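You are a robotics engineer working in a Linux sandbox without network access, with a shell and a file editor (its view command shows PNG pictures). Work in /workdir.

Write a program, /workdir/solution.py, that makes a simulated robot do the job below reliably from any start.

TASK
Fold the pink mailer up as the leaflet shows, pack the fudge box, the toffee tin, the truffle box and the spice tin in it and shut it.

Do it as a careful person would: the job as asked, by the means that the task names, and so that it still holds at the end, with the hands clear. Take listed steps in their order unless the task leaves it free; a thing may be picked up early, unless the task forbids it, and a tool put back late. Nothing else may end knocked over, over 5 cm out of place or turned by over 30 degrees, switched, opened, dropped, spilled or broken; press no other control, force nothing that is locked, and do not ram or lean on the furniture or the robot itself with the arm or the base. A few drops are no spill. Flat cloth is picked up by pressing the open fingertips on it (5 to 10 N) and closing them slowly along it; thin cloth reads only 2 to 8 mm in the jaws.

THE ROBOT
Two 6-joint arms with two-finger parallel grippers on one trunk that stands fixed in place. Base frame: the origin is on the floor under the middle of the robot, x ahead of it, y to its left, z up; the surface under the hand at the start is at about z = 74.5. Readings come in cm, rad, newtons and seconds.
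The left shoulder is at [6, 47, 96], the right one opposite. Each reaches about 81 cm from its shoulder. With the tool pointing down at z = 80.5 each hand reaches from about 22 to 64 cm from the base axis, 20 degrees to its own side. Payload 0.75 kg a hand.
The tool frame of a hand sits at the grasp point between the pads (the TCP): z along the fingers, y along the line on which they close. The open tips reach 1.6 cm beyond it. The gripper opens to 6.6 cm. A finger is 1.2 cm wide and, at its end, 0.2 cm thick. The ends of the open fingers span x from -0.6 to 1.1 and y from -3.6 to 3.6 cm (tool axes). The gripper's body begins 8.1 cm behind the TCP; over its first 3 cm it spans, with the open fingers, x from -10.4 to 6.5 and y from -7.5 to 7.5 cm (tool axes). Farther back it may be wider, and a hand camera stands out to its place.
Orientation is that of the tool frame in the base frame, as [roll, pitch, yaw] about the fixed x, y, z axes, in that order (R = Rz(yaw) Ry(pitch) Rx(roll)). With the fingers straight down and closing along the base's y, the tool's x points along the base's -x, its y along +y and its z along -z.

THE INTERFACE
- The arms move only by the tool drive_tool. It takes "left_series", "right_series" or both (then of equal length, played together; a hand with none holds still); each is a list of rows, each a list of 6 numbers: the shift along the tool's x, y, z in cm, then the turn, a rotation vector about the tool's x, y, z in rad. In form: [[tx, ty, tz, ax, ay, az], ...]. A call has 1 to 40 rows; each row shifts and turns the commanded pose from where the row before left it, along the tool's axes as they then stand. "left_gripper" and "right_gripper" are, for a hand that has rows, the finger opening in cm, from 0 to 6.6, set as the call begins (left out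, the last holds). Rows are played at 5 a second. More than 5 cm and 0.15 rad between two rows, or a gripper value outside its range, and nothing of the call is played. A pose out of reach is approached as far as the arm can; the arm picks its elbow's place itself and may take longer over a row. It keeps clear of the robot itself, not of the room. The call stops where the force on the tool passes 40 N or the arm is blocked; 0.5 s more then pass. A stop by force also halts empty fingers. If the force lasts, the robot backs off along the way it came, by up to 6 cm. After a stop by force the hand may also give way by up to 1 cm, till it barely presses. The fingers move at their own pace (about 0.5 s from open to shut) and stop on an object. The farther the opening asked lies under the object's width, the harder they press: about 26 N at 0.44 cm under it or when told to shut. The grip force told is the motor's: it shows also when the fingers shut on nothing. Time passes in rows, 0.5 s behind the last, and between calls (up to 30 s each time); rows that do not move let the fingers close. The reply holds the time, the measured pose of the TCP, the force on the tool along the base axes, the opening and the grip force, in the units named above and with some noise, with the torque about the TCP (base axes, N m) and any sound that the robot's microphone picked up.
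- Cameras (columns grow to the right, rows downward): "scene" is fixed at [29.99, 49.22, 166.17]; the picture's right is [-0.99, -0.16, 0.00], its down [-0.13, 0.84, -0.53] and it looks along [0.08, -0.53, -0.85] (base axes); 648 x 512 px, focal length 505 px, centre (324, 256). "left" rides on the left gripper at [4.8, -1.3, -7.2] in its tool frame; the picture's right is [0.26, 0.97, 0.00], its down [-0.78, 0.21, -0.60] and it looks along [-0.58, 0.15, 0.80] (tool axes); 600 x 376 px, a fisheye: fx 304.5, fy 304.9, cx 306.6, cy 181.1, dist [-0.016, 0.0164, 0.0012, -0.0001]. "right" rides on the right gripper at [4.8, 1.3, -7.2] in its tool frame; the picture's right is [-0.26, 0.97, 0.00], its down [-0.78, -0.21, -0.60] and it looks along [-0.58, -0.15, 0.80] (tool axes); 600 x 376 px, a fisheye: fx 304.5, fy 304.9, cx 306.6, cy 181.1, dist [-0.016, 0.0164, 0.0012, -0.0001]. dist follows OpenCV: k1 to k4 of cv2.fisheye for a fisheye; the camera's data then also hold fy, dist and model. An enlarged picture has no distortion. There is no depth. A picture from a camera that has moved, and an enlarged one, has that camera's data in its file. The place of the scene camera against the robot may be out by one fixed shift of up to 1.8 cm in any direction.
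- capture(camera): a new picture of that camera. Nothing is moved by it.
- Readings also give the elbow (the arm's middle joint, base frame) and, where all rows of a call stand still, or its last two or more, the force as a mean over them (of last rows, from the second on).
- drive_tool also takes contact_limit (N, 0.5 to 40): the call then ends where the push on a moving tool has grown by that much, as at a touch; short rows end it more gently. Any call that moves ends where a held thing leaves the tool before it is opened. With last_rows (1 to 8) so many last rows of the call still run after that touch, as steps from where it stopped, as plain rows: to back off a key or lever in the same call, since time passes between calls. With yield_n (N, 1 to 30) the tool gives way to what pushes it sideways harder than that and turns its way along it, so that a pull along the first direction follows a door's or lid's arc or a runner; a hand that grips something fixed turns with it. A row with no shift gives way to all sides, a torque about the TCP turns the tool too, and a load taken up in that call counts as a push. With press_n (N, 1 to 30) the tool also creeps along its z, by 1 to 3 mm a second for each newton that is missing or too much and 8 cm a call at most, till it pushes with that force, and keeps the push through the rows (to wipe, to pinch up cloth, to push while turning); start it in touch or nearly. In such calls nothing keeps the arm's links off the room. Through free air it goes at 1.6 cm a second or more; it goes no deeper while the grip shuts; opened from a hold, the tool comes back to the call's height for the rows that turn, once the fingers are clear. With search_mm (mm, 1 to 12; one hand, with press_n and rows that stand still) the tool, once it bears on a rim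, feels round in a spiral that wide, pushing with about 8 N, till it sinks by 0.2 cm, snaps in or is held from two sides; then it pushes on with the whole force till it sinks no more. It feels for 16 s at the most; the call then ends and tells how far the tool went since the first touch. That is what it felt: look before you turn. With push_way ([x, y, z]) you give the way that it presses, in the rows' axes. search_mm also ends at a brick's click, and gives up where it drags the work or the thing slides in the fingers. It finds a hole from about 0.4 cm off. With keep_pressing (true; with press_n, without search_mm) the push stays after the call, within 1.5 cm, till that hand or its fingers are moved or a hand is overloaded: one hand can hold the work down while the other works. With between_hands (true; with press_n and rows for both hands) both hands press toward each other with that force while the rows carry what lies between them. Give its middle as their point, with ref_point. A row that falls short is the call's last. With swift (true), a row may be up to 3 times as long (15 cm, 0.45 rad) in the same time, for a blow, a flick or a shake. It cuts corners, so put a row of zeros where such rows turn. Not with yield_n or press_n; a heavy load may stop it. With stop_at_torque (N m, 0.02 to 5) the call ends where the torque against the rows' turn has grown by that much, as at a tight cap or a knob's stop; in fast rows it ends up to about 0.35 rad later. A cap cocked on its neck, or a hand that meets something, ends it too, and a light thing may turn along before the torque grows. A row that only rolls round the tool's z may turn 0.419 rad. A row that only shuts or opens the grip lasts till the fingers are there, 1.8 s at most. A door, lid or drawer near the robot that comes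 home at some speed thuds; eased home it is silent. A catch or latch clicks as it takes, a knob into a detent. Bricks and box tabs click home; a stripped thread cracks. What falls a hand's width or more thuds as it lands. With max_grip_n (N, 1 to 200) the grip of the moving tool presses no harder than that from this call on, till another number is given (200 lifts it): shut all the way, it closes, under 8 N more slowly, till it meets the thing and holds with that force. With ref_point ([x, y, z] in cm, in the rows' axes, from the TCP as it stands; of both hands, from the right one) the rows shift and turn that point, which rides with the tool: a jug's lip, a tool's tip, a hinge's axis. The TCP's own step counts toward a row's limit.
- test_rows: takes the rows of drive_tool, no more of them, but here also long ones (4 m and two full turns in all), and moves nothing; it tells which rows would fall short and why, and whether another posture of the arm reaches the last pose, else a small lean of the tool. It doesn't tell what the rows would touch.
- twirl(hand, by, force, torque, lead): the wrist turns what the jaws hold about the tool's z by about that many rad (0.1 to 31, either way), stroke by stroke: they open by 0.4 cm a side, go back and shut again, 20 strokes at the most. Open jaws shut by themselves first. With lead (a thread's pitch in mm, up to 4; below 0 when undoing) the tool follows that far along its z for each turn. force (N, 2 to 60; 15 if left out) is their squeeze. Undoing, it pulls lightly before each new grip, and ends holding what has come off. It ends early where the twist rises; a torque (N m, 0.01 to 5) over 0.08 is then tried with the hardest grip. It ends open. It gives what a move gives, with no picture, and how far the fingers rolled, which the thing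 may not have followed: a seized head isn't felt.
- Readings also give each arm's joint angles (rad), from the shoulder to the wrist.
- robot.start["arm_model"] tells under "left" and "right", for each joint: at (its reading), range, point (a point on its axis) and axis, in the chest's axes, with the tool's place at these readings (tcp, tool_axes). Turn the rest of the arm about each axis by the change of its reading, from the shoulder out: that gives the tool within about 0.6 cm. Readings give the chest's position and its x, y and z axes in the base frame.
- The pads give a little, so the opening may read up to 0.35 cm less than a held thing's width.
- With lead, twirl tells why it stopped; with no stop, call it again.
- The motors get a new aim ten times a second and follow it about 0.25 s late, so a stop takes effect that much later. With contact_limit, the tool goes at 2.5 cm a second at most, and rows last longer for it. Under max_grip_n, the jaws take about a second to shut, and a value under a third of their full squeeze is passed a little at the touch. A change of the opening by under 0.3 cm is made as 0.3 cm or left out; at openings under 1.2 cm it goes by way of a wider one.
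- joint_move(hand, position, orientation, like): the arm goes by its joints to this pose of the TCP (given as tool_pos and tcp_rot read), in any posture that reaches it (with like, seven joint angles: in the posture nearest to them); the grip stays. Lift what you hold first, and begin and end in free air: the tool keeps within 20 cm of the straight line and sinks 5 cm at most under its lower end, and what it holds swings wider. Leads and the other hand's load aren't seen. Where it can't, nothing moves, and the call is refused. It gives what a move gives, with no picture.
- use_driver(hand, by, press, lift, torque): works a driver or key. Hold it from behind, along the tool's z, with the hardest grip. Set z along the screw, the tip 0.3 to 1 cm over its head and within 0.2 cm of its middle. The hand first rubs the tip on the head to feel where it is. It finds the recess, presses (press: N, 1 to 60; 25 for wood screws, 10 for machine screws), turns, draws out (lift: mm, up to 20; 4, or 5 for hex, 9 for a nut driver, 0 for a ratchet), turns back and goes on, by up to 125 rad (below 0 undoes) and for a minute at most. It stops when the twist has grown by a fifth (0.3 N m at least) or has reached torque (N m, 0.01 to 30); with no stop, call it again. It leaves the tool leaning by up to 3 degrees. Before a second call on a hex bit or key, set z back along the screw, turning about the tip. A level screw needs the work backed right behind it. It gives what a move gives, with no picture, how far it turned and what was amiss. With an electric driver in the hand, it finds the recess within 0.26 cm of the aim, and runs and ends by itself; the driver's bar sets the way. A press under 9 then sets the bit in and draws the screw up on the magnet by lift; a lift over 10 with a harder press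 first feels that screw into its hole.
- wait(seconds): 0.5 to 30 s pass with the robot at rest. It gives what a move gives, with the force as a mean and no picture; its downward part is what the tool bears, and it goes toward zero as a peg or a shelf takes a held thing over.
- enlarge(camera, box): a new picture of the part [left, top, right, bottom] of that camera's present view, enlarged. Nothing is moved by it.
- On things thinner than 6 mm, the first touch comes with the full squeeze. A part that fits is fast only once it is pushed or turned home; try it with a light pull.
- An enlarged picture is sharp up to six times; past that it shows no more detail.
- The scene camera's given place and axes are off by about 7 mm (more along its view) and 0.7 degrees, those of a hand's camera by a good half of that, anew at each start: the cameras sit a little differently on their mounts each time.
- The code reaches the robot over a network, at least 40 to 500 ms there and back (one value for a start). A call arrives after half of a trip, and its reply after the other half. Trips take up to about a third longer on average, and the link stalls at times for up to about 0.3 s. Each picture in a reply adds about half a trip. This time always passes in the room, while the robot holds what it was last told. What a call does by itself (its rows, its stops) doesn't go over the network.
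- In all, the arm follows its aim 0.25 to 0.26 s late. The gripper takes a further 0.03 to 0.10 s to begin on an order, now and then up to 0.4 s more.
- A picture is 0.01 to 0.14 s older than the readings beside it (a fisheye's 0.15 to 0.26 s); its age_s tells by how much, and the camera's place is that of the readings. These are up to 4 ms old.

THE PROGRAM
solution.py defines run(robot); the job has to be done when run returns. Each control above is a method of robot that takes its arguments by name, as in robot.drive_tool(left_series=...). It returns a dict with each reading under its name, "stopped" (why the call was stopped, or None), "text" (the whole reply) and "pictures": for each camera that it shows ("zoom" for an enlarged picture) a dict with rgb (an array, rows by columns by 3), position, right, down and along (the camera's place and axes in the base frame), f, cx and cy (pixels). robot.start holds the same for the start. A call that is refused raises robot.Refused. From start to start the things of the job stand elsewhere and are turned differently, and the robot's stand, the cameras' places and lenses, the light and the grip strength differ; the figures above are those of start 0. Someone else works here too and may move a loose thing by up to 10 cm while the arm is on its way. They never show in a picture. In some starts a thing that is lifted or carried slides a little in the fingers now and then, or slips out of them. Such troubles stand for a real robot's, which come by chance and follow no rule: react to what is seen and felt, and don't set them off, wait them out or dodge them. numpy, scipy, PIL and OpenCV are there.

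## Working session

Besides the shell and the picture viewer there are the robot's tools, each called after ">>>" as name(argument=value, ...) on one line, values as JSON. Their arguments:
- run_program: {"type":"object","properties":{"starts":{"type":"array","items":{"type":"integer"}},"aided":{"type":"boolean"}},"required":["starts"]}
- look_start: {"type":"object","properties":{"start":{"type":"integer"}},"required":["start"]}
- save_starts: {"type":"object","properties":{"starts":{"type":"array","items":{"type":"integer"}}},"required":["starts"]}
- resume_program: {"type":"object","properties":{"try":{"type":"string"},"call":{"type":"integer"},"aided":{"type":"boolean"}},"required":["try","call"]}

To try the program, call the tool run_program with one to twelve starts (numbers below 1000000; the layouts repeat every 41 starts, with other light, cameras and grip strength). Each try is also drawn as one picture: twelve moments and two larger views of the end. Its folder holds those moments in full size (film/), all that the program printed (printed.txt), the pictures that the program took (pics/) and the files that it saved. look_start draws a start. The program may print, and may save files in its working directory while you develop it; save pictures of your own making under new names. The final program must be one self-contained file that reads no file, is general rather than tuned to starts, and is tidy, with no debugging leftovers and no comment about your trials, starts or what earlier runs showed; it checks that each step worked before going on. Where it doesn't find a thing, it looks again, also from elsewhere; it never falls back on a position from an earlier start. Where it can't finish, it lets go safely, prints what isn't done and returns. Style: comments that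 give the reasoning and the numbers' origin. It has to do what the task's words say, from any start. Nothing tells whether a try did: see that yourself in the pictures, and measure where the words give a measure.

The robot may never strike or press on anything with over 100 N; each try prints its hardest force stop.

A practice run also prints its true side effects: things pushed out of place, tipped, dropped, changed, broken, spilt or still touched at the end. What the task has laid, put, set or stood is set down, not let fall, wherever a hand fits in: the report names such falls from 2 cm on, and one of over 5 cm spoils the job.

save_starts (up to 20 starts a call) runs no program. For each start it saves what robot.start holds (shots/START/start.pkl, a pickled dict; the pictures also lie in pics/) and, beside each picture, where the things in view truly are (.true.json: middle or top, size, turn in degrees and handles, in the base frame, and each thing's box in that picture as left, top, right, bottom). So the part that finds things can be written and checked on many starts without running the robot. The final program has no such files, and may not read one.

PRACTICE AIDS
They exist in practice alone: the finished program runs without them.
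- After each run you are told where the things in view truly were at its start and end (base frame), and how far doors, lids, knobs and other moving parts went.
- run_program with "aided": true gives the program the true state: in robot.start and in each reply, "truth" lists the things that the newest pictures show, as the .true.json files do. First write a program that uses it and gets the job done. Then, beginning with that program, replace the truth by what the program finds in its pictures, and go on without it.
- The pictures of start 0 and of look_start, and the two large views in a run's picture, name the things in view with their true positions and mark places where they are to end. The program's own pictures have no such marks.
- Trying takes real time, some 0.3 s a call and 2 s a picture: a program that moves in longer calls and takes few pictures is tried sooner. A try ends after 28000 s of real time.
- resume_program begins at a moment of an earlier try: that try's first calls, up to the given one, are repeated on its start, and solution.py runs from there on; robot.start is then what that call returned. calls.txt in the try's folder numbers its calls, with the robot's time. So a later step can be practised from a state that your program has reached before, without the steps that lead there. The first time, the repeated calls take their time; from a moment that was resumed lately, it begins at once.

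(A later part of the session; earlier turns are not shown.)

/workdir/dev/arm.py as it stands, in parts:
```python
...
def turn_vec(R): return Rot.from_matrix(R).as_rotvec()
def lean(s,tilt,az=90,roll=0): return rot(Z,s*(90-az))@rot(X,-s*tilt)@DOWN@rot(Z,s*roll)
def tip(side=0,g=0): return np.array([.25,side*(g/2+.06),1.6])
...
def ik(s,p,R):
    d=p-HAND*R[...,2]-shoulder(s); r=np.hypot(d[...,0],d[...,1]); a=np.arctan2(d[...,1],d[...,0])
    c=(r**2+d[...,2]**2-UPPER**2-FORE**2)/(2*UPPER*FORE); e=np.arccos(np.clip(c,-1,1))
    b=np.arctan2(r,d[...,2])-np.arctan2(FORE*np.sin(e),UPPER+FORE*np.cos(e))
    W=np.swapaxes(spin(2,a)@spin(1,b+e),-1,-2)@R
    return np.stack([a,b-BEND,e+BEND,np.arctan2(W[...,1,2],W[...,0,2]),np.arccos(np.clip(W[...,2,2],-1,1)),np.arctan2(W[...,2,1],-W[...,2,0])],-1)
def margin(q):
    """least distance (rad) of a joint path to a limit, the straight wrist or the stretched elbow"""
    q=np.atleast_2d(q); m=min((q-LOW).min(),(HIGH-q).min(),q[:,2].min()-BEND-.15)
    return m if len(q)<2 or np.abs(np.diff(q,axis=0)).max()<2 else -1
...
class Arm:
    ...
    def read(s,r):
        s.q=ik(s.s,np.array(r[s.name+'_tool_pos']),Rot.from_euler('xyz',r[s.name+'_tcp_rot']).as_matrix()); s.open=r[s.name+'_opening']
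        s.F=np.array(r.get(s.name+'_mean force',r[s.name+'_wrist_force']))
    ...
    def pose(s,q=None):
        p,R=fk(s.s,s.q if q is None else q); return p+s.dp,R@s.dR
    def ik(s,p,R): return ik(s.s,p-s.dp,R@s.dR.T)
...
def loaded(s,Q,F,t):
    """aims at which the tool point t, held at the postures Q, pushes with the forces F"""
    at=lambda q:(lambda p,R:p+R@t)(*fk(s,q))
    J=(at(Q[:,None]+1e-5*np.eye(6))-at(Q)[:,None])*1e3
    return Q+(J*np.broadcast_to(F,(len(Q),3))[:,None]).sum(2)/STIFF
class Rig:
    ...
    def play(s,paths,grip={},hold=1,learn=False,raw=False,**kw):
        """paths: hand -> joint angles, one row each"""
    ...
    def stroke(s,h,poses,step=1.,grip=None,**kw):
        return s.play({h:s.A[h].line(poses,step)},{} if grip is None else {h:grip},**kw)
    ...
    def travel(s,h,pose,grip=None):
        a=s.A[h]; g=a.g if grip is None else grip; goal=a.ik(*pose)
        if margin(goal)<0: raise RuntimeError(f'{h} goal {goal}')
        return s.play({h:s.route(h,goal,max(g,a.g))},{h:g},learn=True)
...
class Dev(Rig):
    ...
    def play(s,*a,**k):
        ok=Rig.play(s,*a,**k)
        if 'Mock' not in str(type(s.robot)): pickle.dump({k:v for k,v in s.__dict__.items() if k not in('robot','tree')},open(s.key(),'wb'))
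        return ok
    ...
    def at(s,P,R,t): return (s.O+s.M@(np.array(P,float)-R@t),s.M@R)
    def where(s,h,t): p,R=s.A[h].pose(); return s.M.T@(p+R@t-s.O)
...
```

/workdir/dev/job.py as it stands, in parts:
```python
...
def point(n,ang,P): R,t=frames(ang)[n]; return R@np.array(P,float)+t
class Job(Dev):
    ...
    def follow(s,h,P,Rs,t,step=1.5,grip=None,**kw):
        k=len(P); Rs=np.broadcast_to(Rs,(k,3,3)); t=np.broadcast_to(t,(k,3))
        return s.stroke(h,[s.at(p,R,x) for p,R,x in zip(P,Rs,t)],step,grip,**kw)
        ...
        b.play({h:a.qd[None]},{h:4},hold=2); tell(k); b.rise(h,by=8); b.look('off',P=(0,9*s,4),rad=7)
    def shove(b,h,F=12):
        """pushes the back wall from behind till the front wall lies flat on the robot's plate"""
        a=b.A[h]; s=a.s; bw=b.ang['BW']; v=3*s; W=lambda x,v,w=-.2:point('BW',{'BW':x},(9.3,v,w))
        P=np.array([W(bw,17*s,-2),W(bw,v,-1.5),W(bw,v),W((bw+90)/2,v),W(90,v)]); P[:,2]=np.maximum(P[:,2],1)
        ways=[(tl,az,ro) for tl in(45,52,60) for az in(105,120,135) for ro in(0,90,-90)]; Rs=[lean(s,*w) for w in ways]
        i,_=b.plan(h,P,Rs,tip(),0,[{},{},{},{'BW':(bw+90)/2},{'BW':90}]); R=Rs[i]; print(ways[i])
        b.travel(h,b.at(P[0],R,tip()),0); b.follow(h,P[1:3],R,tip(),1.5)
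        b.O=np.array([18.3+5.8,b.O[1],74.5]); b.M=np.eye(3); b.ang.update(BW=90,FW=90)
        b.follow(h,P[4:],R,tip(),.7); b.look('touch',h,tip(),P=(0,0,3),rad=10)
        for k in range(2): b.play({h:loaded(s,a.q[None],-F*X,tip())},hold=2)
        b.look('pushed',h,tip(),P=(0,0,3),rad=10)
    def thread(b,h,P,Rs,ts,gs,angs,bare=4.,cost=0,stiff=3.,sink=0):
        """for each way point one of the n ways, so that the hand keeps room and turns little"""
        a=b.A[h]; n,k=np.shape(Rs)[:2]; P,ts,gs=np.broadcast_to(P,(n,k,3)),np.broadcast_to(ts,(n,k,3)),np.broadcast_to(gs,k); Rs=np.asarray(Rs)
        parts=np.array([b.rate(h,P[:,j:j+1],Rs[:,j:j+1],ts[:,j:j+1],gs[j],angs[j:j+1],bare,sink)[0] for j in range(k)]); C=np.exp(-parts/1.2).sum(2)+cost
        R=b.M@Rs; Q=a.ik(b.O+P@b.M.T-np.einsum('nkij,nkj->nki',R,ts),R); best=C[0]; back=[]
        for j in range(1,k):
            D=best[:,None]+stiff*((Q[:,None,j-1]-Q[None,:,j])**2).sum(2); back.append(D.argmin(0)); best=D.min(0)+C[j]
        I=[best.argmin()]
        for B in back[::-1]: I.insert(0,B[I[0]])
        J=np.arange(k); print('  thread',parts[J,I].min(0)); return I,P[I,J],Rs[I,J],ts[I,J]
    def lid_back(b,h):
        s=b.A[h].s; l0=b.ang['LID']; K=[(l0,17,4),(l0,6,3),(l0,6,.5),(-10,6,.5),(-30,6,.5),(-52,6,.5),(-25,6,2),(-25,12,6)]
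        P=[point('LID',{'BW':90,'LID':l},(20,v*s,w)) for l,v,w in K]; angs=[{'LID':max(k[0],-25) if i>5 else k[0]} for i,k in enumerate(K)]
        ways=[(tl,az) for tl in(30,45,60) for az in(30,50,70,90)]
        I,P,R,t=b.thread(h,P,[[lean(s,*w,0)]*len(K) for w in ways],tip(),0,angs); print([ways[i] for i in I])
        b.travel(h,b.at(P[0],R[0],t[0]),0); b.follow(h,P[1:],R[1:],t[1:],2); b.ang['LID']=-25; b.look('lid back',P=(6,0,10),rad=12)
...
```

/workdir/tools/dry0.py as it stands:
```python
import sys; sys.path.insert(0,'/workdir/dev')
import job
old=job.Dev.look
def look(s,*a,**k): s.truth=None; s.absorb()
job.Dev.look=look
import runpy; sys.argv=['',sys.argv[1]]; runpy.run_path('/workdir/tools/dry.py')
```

View /workdir/runs/067_start5/film.png

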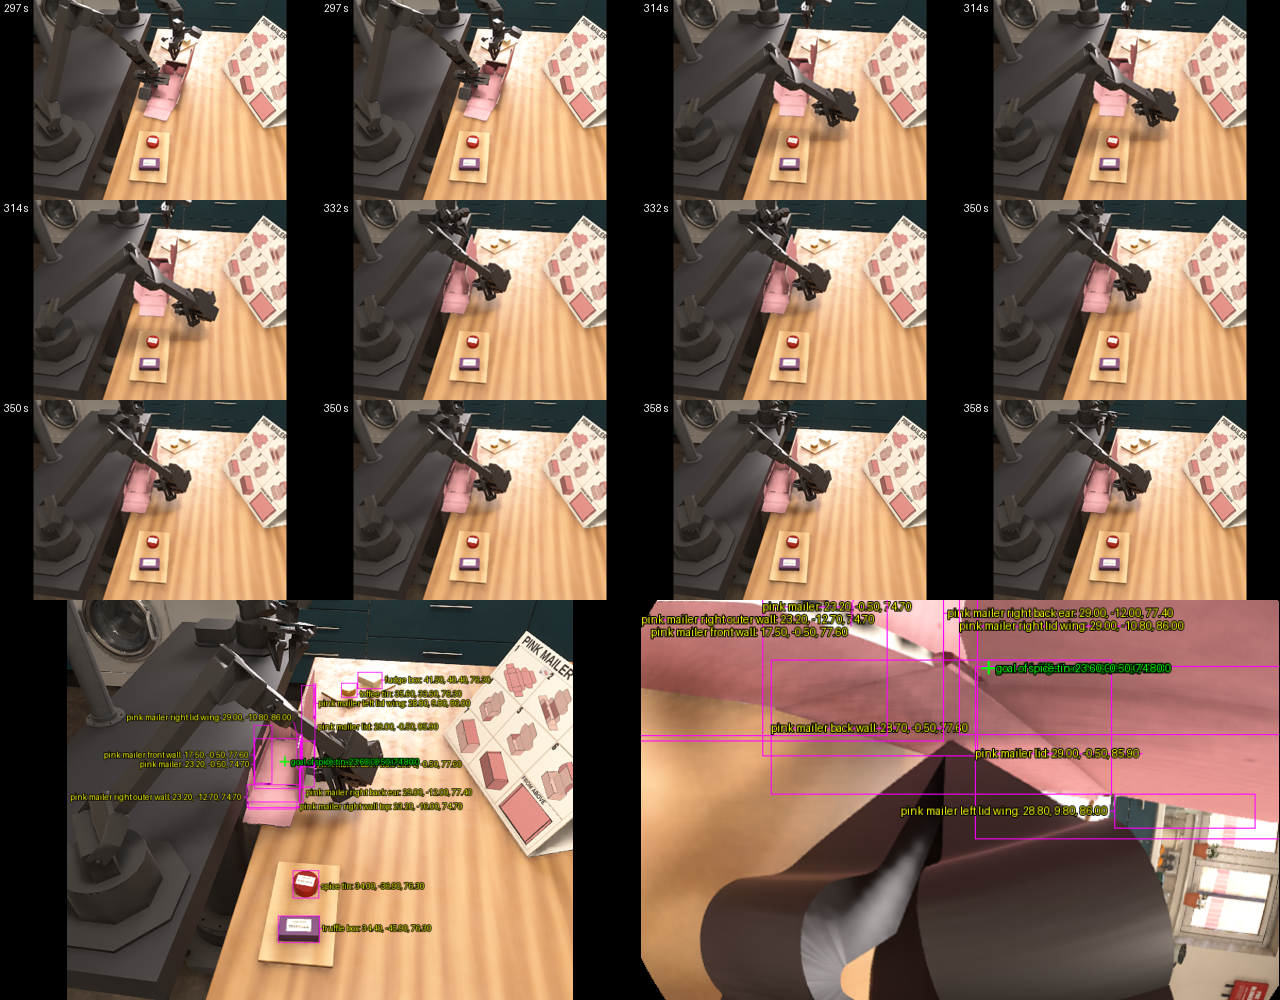

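```bash
cd /workdir
cat > solution.py <<'E'
import sys; sys.path.insert(0,'/workdir/dev')
from job import *
def run(robot):
    b=Job(robot); b.digits=1; b.look('begin',P=(3,5,4),rad=10); h='left'; a=b.A[h]
    C=point('LBE',b.ang,(5.65+4.04,14.23,.15)); print(C); R=rot(Y,-25)@DOWN@rot(Z,180); R=rot(Y,-25)@DOWN
    for tl,P in((25,(3,9.4,3)),(25,(3,9.4,1.)),(40,(4,9.4,2)),(25,(2.0,9.4,.8)),(25,(1.2,9.4,.8))):
        R=rot(Y,-tl)@DOWN; P=np.array(P)
        if a.g==0: b.travel(h,b.at(P-7*R[:,2],R,tip()),3)
        b.follow(h,[P],R,tip(),1.5); b.play({h:a.qd[None]},{h:0},hold=3)
        q=R.T@(C-b.where(h,tip())); b.look(f'{a.open} corner at {q}',h,tip(),P=(1,9,3),rad=6,keep=True); b.play({h:a.qd[None]},{h:3},hold=2)
    # lower edge of the front ear's tip only
    C=point('LFE',b.ang,(-5.65-.75,14.23,.15)); print(C)
E
tools/py tools/dry0.py t232.2 2>&1 | cut -c1-140
```

```text
[1.79 9.62 5.48]
[-4.43  4.23  2.07]
dry ok 259.4
```

```bash
cd /workdir; cat > solution.py <<'E'
import sys; sys.path.insert(0,'/workdir/dev')
from job import *
def run(robot):
    b=Job(robot); b.digits=1; b.look('begin',P=(3,5,4),rad=10); h='left'; a=b.A[h]
    C=point('LBE',b.ang,(5.65+4.04,14.23,.15)); print(C)
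    for tl,P in((6,(1.8,9.4,1.)),(3,(.8,9.4,.8)),(0,(.2,9.4,.8)),(0,(-.2,9.4,.8)),(0,(-.6,9.4,.8))):
        R=rot(Y,-tl)@DOWN@rot(Z,180); P=np.array(P)
        if tl==6: b.travel(h,b.at(P-7*R[:,2],R,tip()),3)
        b.follow(h,[P],R,tip(),1.5); b.play({h:a.qd[None]},{h:0},hold=3)
        q=R.T@(C-b.where(h,tip())); b.look(f'{a.open} corner at {q}',h,tip(),P=(1,9,3),rad=6,keep=True); b.play({h:a.qd[None]},{h:3},hold=2)
E
tools/py tools/dry0.py t232.2 2>&1 | cut -c1-140
```

```text
[1.79 9.62 5.48]
dry ok 257.6
```

>>> resume_program(try="064_start5", call=129, aided=true)

```text
start 5: the program ran to its end; ended at 261 s after 23 calls; force stops 0; side effects: gift is still touched; picture: runs/068_start5/film.png
truly, at the start (base frame, cm): pink mailer middle [33.4, -2.4, 74.6], turned -93.0 degrees; fudge box middle [41.5, 40.4, 76.3], turned 143.0 degrees; pink mailer inside top [33.8, -2.4, 74.8], turned -93.0 degrees; toffee tin middle [35.6, 33.6, 76.3], turned 132.0 degrees; truffle box middle [34.4, -45.9, 76.3], turned 6.0 degrees; spice tin middle [34.0, -36.9, 76.3], turned -5.0 degrees; pink mailer left outer wall middle [34.2, 9.8, 74.6], turned to -0.0 degrees (shut 90.0, open 0.0); pink mailer left wall top middle [34.4, 13.1, 74.6], turned to 0.0 degrees (shut 90.0, open 0.0); pink mailer left inner wall middle [34.6, 16.2, 74.6], turned to 0.0 degrees (shut 90.0, open 0.0); pink mailer left front ear middle [25.7, 9.6, 74.6], turned to -0.0 degrees (shut 90.0, open 0.0); pink mailer left back ear middle [42.5, 8.6, 74.6], turned to 0.0 degrees (shut 90.0, open 0.0); pink mailer right inner wall middle [32.3, -21.0, 74.6], turned to 0.0 degrees (shut 90.0, open 0.0); pink mailer right wall top middle [32.5, -17.8, 74.6], turned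 to 0.0 degrees (shut 90.0, open 0.0); pink mailer front wall middle [24.9, -1.9, 74.6], turned to 0.0 degrees (shut 90.0, open 0.0); pink mailer back wall middle [42.0, -2.9, 74.6], turned to -0.0 degrees (shut 90.0, open 0.0); pink mailer right outer wall middle [32.7, -14.6, 74.6], turned to -0.0 degrees (shut 90.0, open 0.0)
truly, at the end (base frame, cm): pink mailer middle [36.3, -1.8, 74.6], turned -94.0 degrees; fudge box middle [41.5, 40.4, 76.3], turned 143.0 degrees; pink mailer inside top [36.7, -1.8, 74.8], turned -94.0 degrees; truffle box middle [34.4, -45.9, 76.3], turned 6.0 degrees; spice tin middle [34.0, -36.9, 76.3], turned -5.0 degrees; pink mailer left outer wall middle [37.2, 10.4, 74.6], turned to -0.0 degrees (shut 90.0, open 0.0); pink mailer left front ear middle [31.6, 7.9, 78.4], turned to 81.6 degrees (shut 90.0, open 0.0); pink mailer left back ear middle [41.0, 7.2, 78.0], turned to 83.2 degrees (shut 90.0, open 0.0); pink mailer left wall top middle [37.5, 13.6, 74.7], turned to 1.0 degrees (shut 90.0, open 0.0); pink mailer back wall middle [42.8, -2.3, 77.5], turned to 73.9 degrees (shut 90.0, open 0.0); pink mailer front wall middle [28.9, -1.2, 76.9], turned to 51.1 degrees (shut 90.0, open 0.0); pink mailer right outer wall middle [35.4, -14.0, 74.7], turned to 0.0 degrees (shut 90.0, open 0.0); pink mailer left inner wall middle [37.7, 16.8, 74.7], turned to 0.1 degrees (shut 90.0, open 0.0); pink mailer right back ear middle [42.1, -13.7, 77.2], turned to -5.5 degrees (shut 90.0, open 0.0); pink mailer right front ear middle [28.1, -12.7, 76.8], turned to 0.5 degrees (shut 90.0, open 0.0); pink mailer right wall top middle [35.2, -17.2, 74.7], turned to -0.2 degrees (shut 90.0, open 0.0)
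truly, parts that move: pink mailer left outer wall turns from 90 (shut) to 0 (open) degrees: -0 at the start, -0 to 0.1 on the way, -0 at the end; pink mailer left wall top turns from 90 (shut) to 0 (open) degrees: 0 at the start, 0 to 1 on the way, 1 at the end; pink mailer left inner wall turns from 90 (shut) to 0 (open) degrees: 0 at the start, 0 to 0.1 on the way, 0.1 at the end; pink mailer left front ear turns from 90 (shut) to 0 (open) degrees: -0 at the start, -0 to 84.3 on the way, 81.6 at the end; pink mailer left back ear turns from 90 (shut) to 0 (open) degrees: 0 at the start, 0 to 87.8 on the way, 83.2 at the end; pink mailer right inner wall turns from 90 (shut) to 0 (open) degrees: 0 at the start, 0 to 0 on the way, 0 at the end; pink mailer right wall top turns from 90 (shut) to 0 (open) degrees: 0 at the start, -0.2 to 0 on the way, -0.2 at the end; pink mailer front wall turns from 90 (shut) to 0 (open) degrees: 0 at the start, 0 to 51.5 on the way, 51.1 at the end
begin 232.2 [[36.4, -1.7, 74.6] yaw -4 tilt 0] FW=51.5 BW=73.8 LID=12.0? TF=-0.4? LWT=1.0 LBE=83.2 LFE=81.6 LWG=16.6? RWT=-0.2? RIW=0.3? RBE=-5.5 RFE=0.5
[1.79 9.62 5.48]
0.2 corner at [ 0.31 -0.   -4.32] 240.7 [1.93 9.62 1.15] [-11.  13.   4.] [[36.4, -1.8, 74.6] yaw -4 tilt 0] FW=51.5 BW=73.7 LID=12.0? TF=-0.4? LWT=1.0 LBE=87.4 LFE=81.6 LWG=16.6 RWT=-0.2? RIW=0.3? RBE=-5.5 RFE=0.5?
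0.2 corner at [ 1.14  0.01 -4.63] 245.5 [0.9  9.63 0.8 ] [-4.  4.  4.] [[36.3, -1.8, 74.6] yaw -4 tilt 0] FW=51.5 BW=73.8 LID=12.0? TF=-0.4? LWT=1.0 LBE=87.7 LFE=81.6 LWG=16.6? RWT=-0.2? RIW=0.3? RBE=-5.5 RFE=0.5
0.0 corner at [ 1.45 -0.04 -4.63] 250.2 [0.34 9.58 0.85] [-4.  5.  4.] [[36.3, -1.8, 74.6] yaw -4 tilt 0] FW=51.5 BW=73.9 LID=12.0? TF=-0.4? LWT=1.0 LBE=87.8 LFE=81.6 LWG=16.6? RWT=-0.2? RIW=0.3? RBE=-5.5 RFE=0.5
0.0 corner at [ 1.96  0.1  -5.1 ] 254.8 [-0.17  9.72  0.38] [ 10. -11.  -5.] [[36.3, -1.8, 74.6] yaw -4 tilt 0] FW=51.2 BW=73.9 LID=12.0? TF=-0.4? LWT=1.0 LBE=83.2 LFE=83.1 LWG=16.6? RWT=-0.2? RIW=0.3? RBE=-5.5 RFE=0.5
0.0 corner at [ 2.34  0.1  -5.13] 259.4 [-0.55  9.72  0.35] [ 6. -6. -6.] [[36.3, -1.8, 74.6] yaw -4 tilt 0] FW=51.1 BW=73.9 LID=12.0? TF=-0.4? LWT=1.0 LBE=83.2 LFE=84.3 LWG=16.6? RWT=-0.2? RIW=0.3? RBE=-5.5 RFE=0.5
```

```bash
cd /workdir
python3 - <<'E'
s=open('/workdir/dev/job.py').read()
s=s[:s.index("    def shove(b,h")]+s[s.index("    def thread(b,h"):s.index("    def lid_back(b,h")]
s+='''    def turn(b,h,y):
        """pinches the front wall, turns the mailer round and backs it against the robot's plate"""
        a=b.A[h]; s=a.s; v=-4*s; top=point('FW',b.ang,(-11.5,v,0)); u=min(top[0]+2,-5.65); P=np.array([-5.65,v,1.8]); best=(-9,)
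        yaw=np.degrees(turn_vec(b.M)[2]); f=np.linspace(0,1,31)
        for d in(180,-180):
          for ro in(90,-90):
            for tl in(0,10,20):
                R=lean(-s,tl,90,ro); F=[(b.O+x*(np.array([b.O[0],y,74.5])-b.O),rot(Z,yaw+x*(d-yaw))) for x in f]
                F+=[(np.array([x,y,74.5]),F[-1][1]) for x in np.arange(23.15,b.O[0],.8)[::-1]]
                Q=np.array([a.ik(O+M@(P-R@tip()),M@R) for O,M in F]); m=margin(Q); print(d,ro,tl,round(m,2),end='; ')
                if min(m,.25)+tl*.005>best[0]: best=(min(m,.25)+tl*.005,R,Q,F[-1],(d,ro,tl))
        _,R,Q,F,way=best; print(way)
        b.travel(h,b.at(np.array([u,v,1.8])-6*R[:,2],R,tip()),6.6); b.follow(h,[(u,v,1.8)],R,tip(),1.5); b.follow(h,[P],R,tip(),.6,grip=0,hold=3); b.ang['FW']=90
        b.look(f'pinch {a.open}',h,tip(),P=(-4,0,3),rad=10)
        b.play({h:Q[:31]}); b.O=np.array([b.O[0],y,74.5]); b.look(f'turned {a.open}',h,tip(),P=(0,0,3),rad=14)
        b.play({h:Q[31:]}); b.O,b.M=F; b.ang['BW']=90; b.look(f'backed {a.open}',h,tip(),P=(0,0,3),rad=12)
        for k in range(2): b.play({h:loaded(s,a.q[None],-10*X-4*Z,tip())},hold=2)
        b.look(f'pressed {a.open}',h,tip(),P=(0,0,3),rad=12)
    def die(b,h,s):
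        a=b.A[h]; n='LR'[s<0]
        K=np.array([(16,6,42,6.6),(12.6,3,42,6.6),(9.5,4.2,40,6.6),(9.5,4.2,24,5.6),(9.55,3.6,12,4.4),(9.6,2.6,4,3.2),(9.6,2.4,0,1.4)])
        C=[(50,32,60)]*2+[(90,32,60),(90,40,60),(90,57,73),(90,75,80),(90,88,88)]; angs=[{n+'OW':c[0],n+'WT':c[1],n+'IW':c[2]} for c in C]
        ways=[(f,al,u) for f in(0,180) for al in range(0,41,5) for u in(-.5,)]
        P=np.array([np.c_[0*K[:,0]+u,K[:,0]*s,K[:,1]] for f,al,u in ways]); Rs=np.array([[rot(X,-s*x)@rot(Y,-al)@DOWN@rot(Z,f) for x in K[:,2]] for f,al,u in ways])
        ts=np.array([[tip(s if f==0 else -s,x) for x in K[:,3]] for f,al,u in ways])
        I,P,R,t=b.thread(h,P,Rs,ts,K[:,3],angs,bare=9.5); print([ways[i][:2] for i in I])
        tell=lambda k:b.look(f'{k} {a.open}',h,t[k],P=(0,9*s,4),rad=7,keep=True)
        b.travel(h,b.at(P[0],R[0],t[0]),6.6); j=1
        for k in(2,3,4,5,6):
            assert b.follow(h,P[j:k+1],R[j:k+1],t[j:k+1],1.,grip=K[k,3]); j=k+1; tell(k)
        b.play({h:a.qd[None]},{h:0},hold=4); tell(k)
        b.play({h:a.qd[None]},{h:4},hold=2); tell(k); p,Q=a.pose(); b.stroke(h,[(p-8*Q[:,2],Q)],2); b.look('off',P=(0,9*s,4),rad=7)
'''
open('/workdir/dev/job.py','w').write(s)
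E
cat > solution.py <<'E'
import sys; sys.path.insert(0,'/workdir/dev')
from job import *
def run(robot):
    b=Job(robot); b.look('begin',P=(3,5,4),rad=10); h='right'; a=b.A[h]
    b.play({h:a.qd[None]},{h:6.6}); p,Q=a.pose(); b.stroke(h,[(p-8*Q[:,2],Q)],2); b.ang['FW']=55; b.look('moved',P=(0,0,3),rad=14)
    b.travel(h,(np.array([30,-38,95.]),DOWN))
    b.turn('left',0); b.die('right',1)
E
tools/py tools/dry0.py t297.4 2>&1 | cut -c1-240
```

```text
180 90 0 -1; 180 90 10 -1; 180 90 20 -1; 180 -90 0 -0.15; 180 -90 10 -0.15; 180 -90 20 -0.15; -180 90 0 0.16; -180 90 10 -0.15; -180 90 20 -0.15; -180 -90 0 -1; -180 -90 10 -1; -180 -90 20 -1; (-180, 90, 0)
  thread [1.48 5.03 5.88]
[(180, 40), (180, 40), (180, 40), (180, 40), (180, 35), (180, 30), (180, 30)]
dry ok 342.4
```

```bash
cd /workdir; cat solution.py; wc dev/*.py
```

```text
import sys; sys.path.insert(0,'/workdir/dev')
from job import *
def run(robot):
    b=Job(robot); b.look('begin',P=(3,5,4),rad=10); h='right'; a=b.A[h]
    b.play({h:a.qd[None]},{h:6.6}); p,Q=a.pose(); b.stroke(h,[(p-8*Q[:,2],Q)],2); b.ang['FW']=55; b.look('moved',P=(0,0,3),rad=14)
    b.travel(h,(np.array([30,-38,95.]),DOWN))
    b.turn('left',0); b.die('right',1)
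  197   776 12110 dev/arm.py
  236  1120 20110 dev/job.py
  107   380  6006 dev/lib.py
  104   373  6522 dev/model.py
   89   377  5605 dev/motion.py
   23   125  1955 dev/ops.py
   19    73  1086 dev/plan.py
  775  3224 53394 total
```

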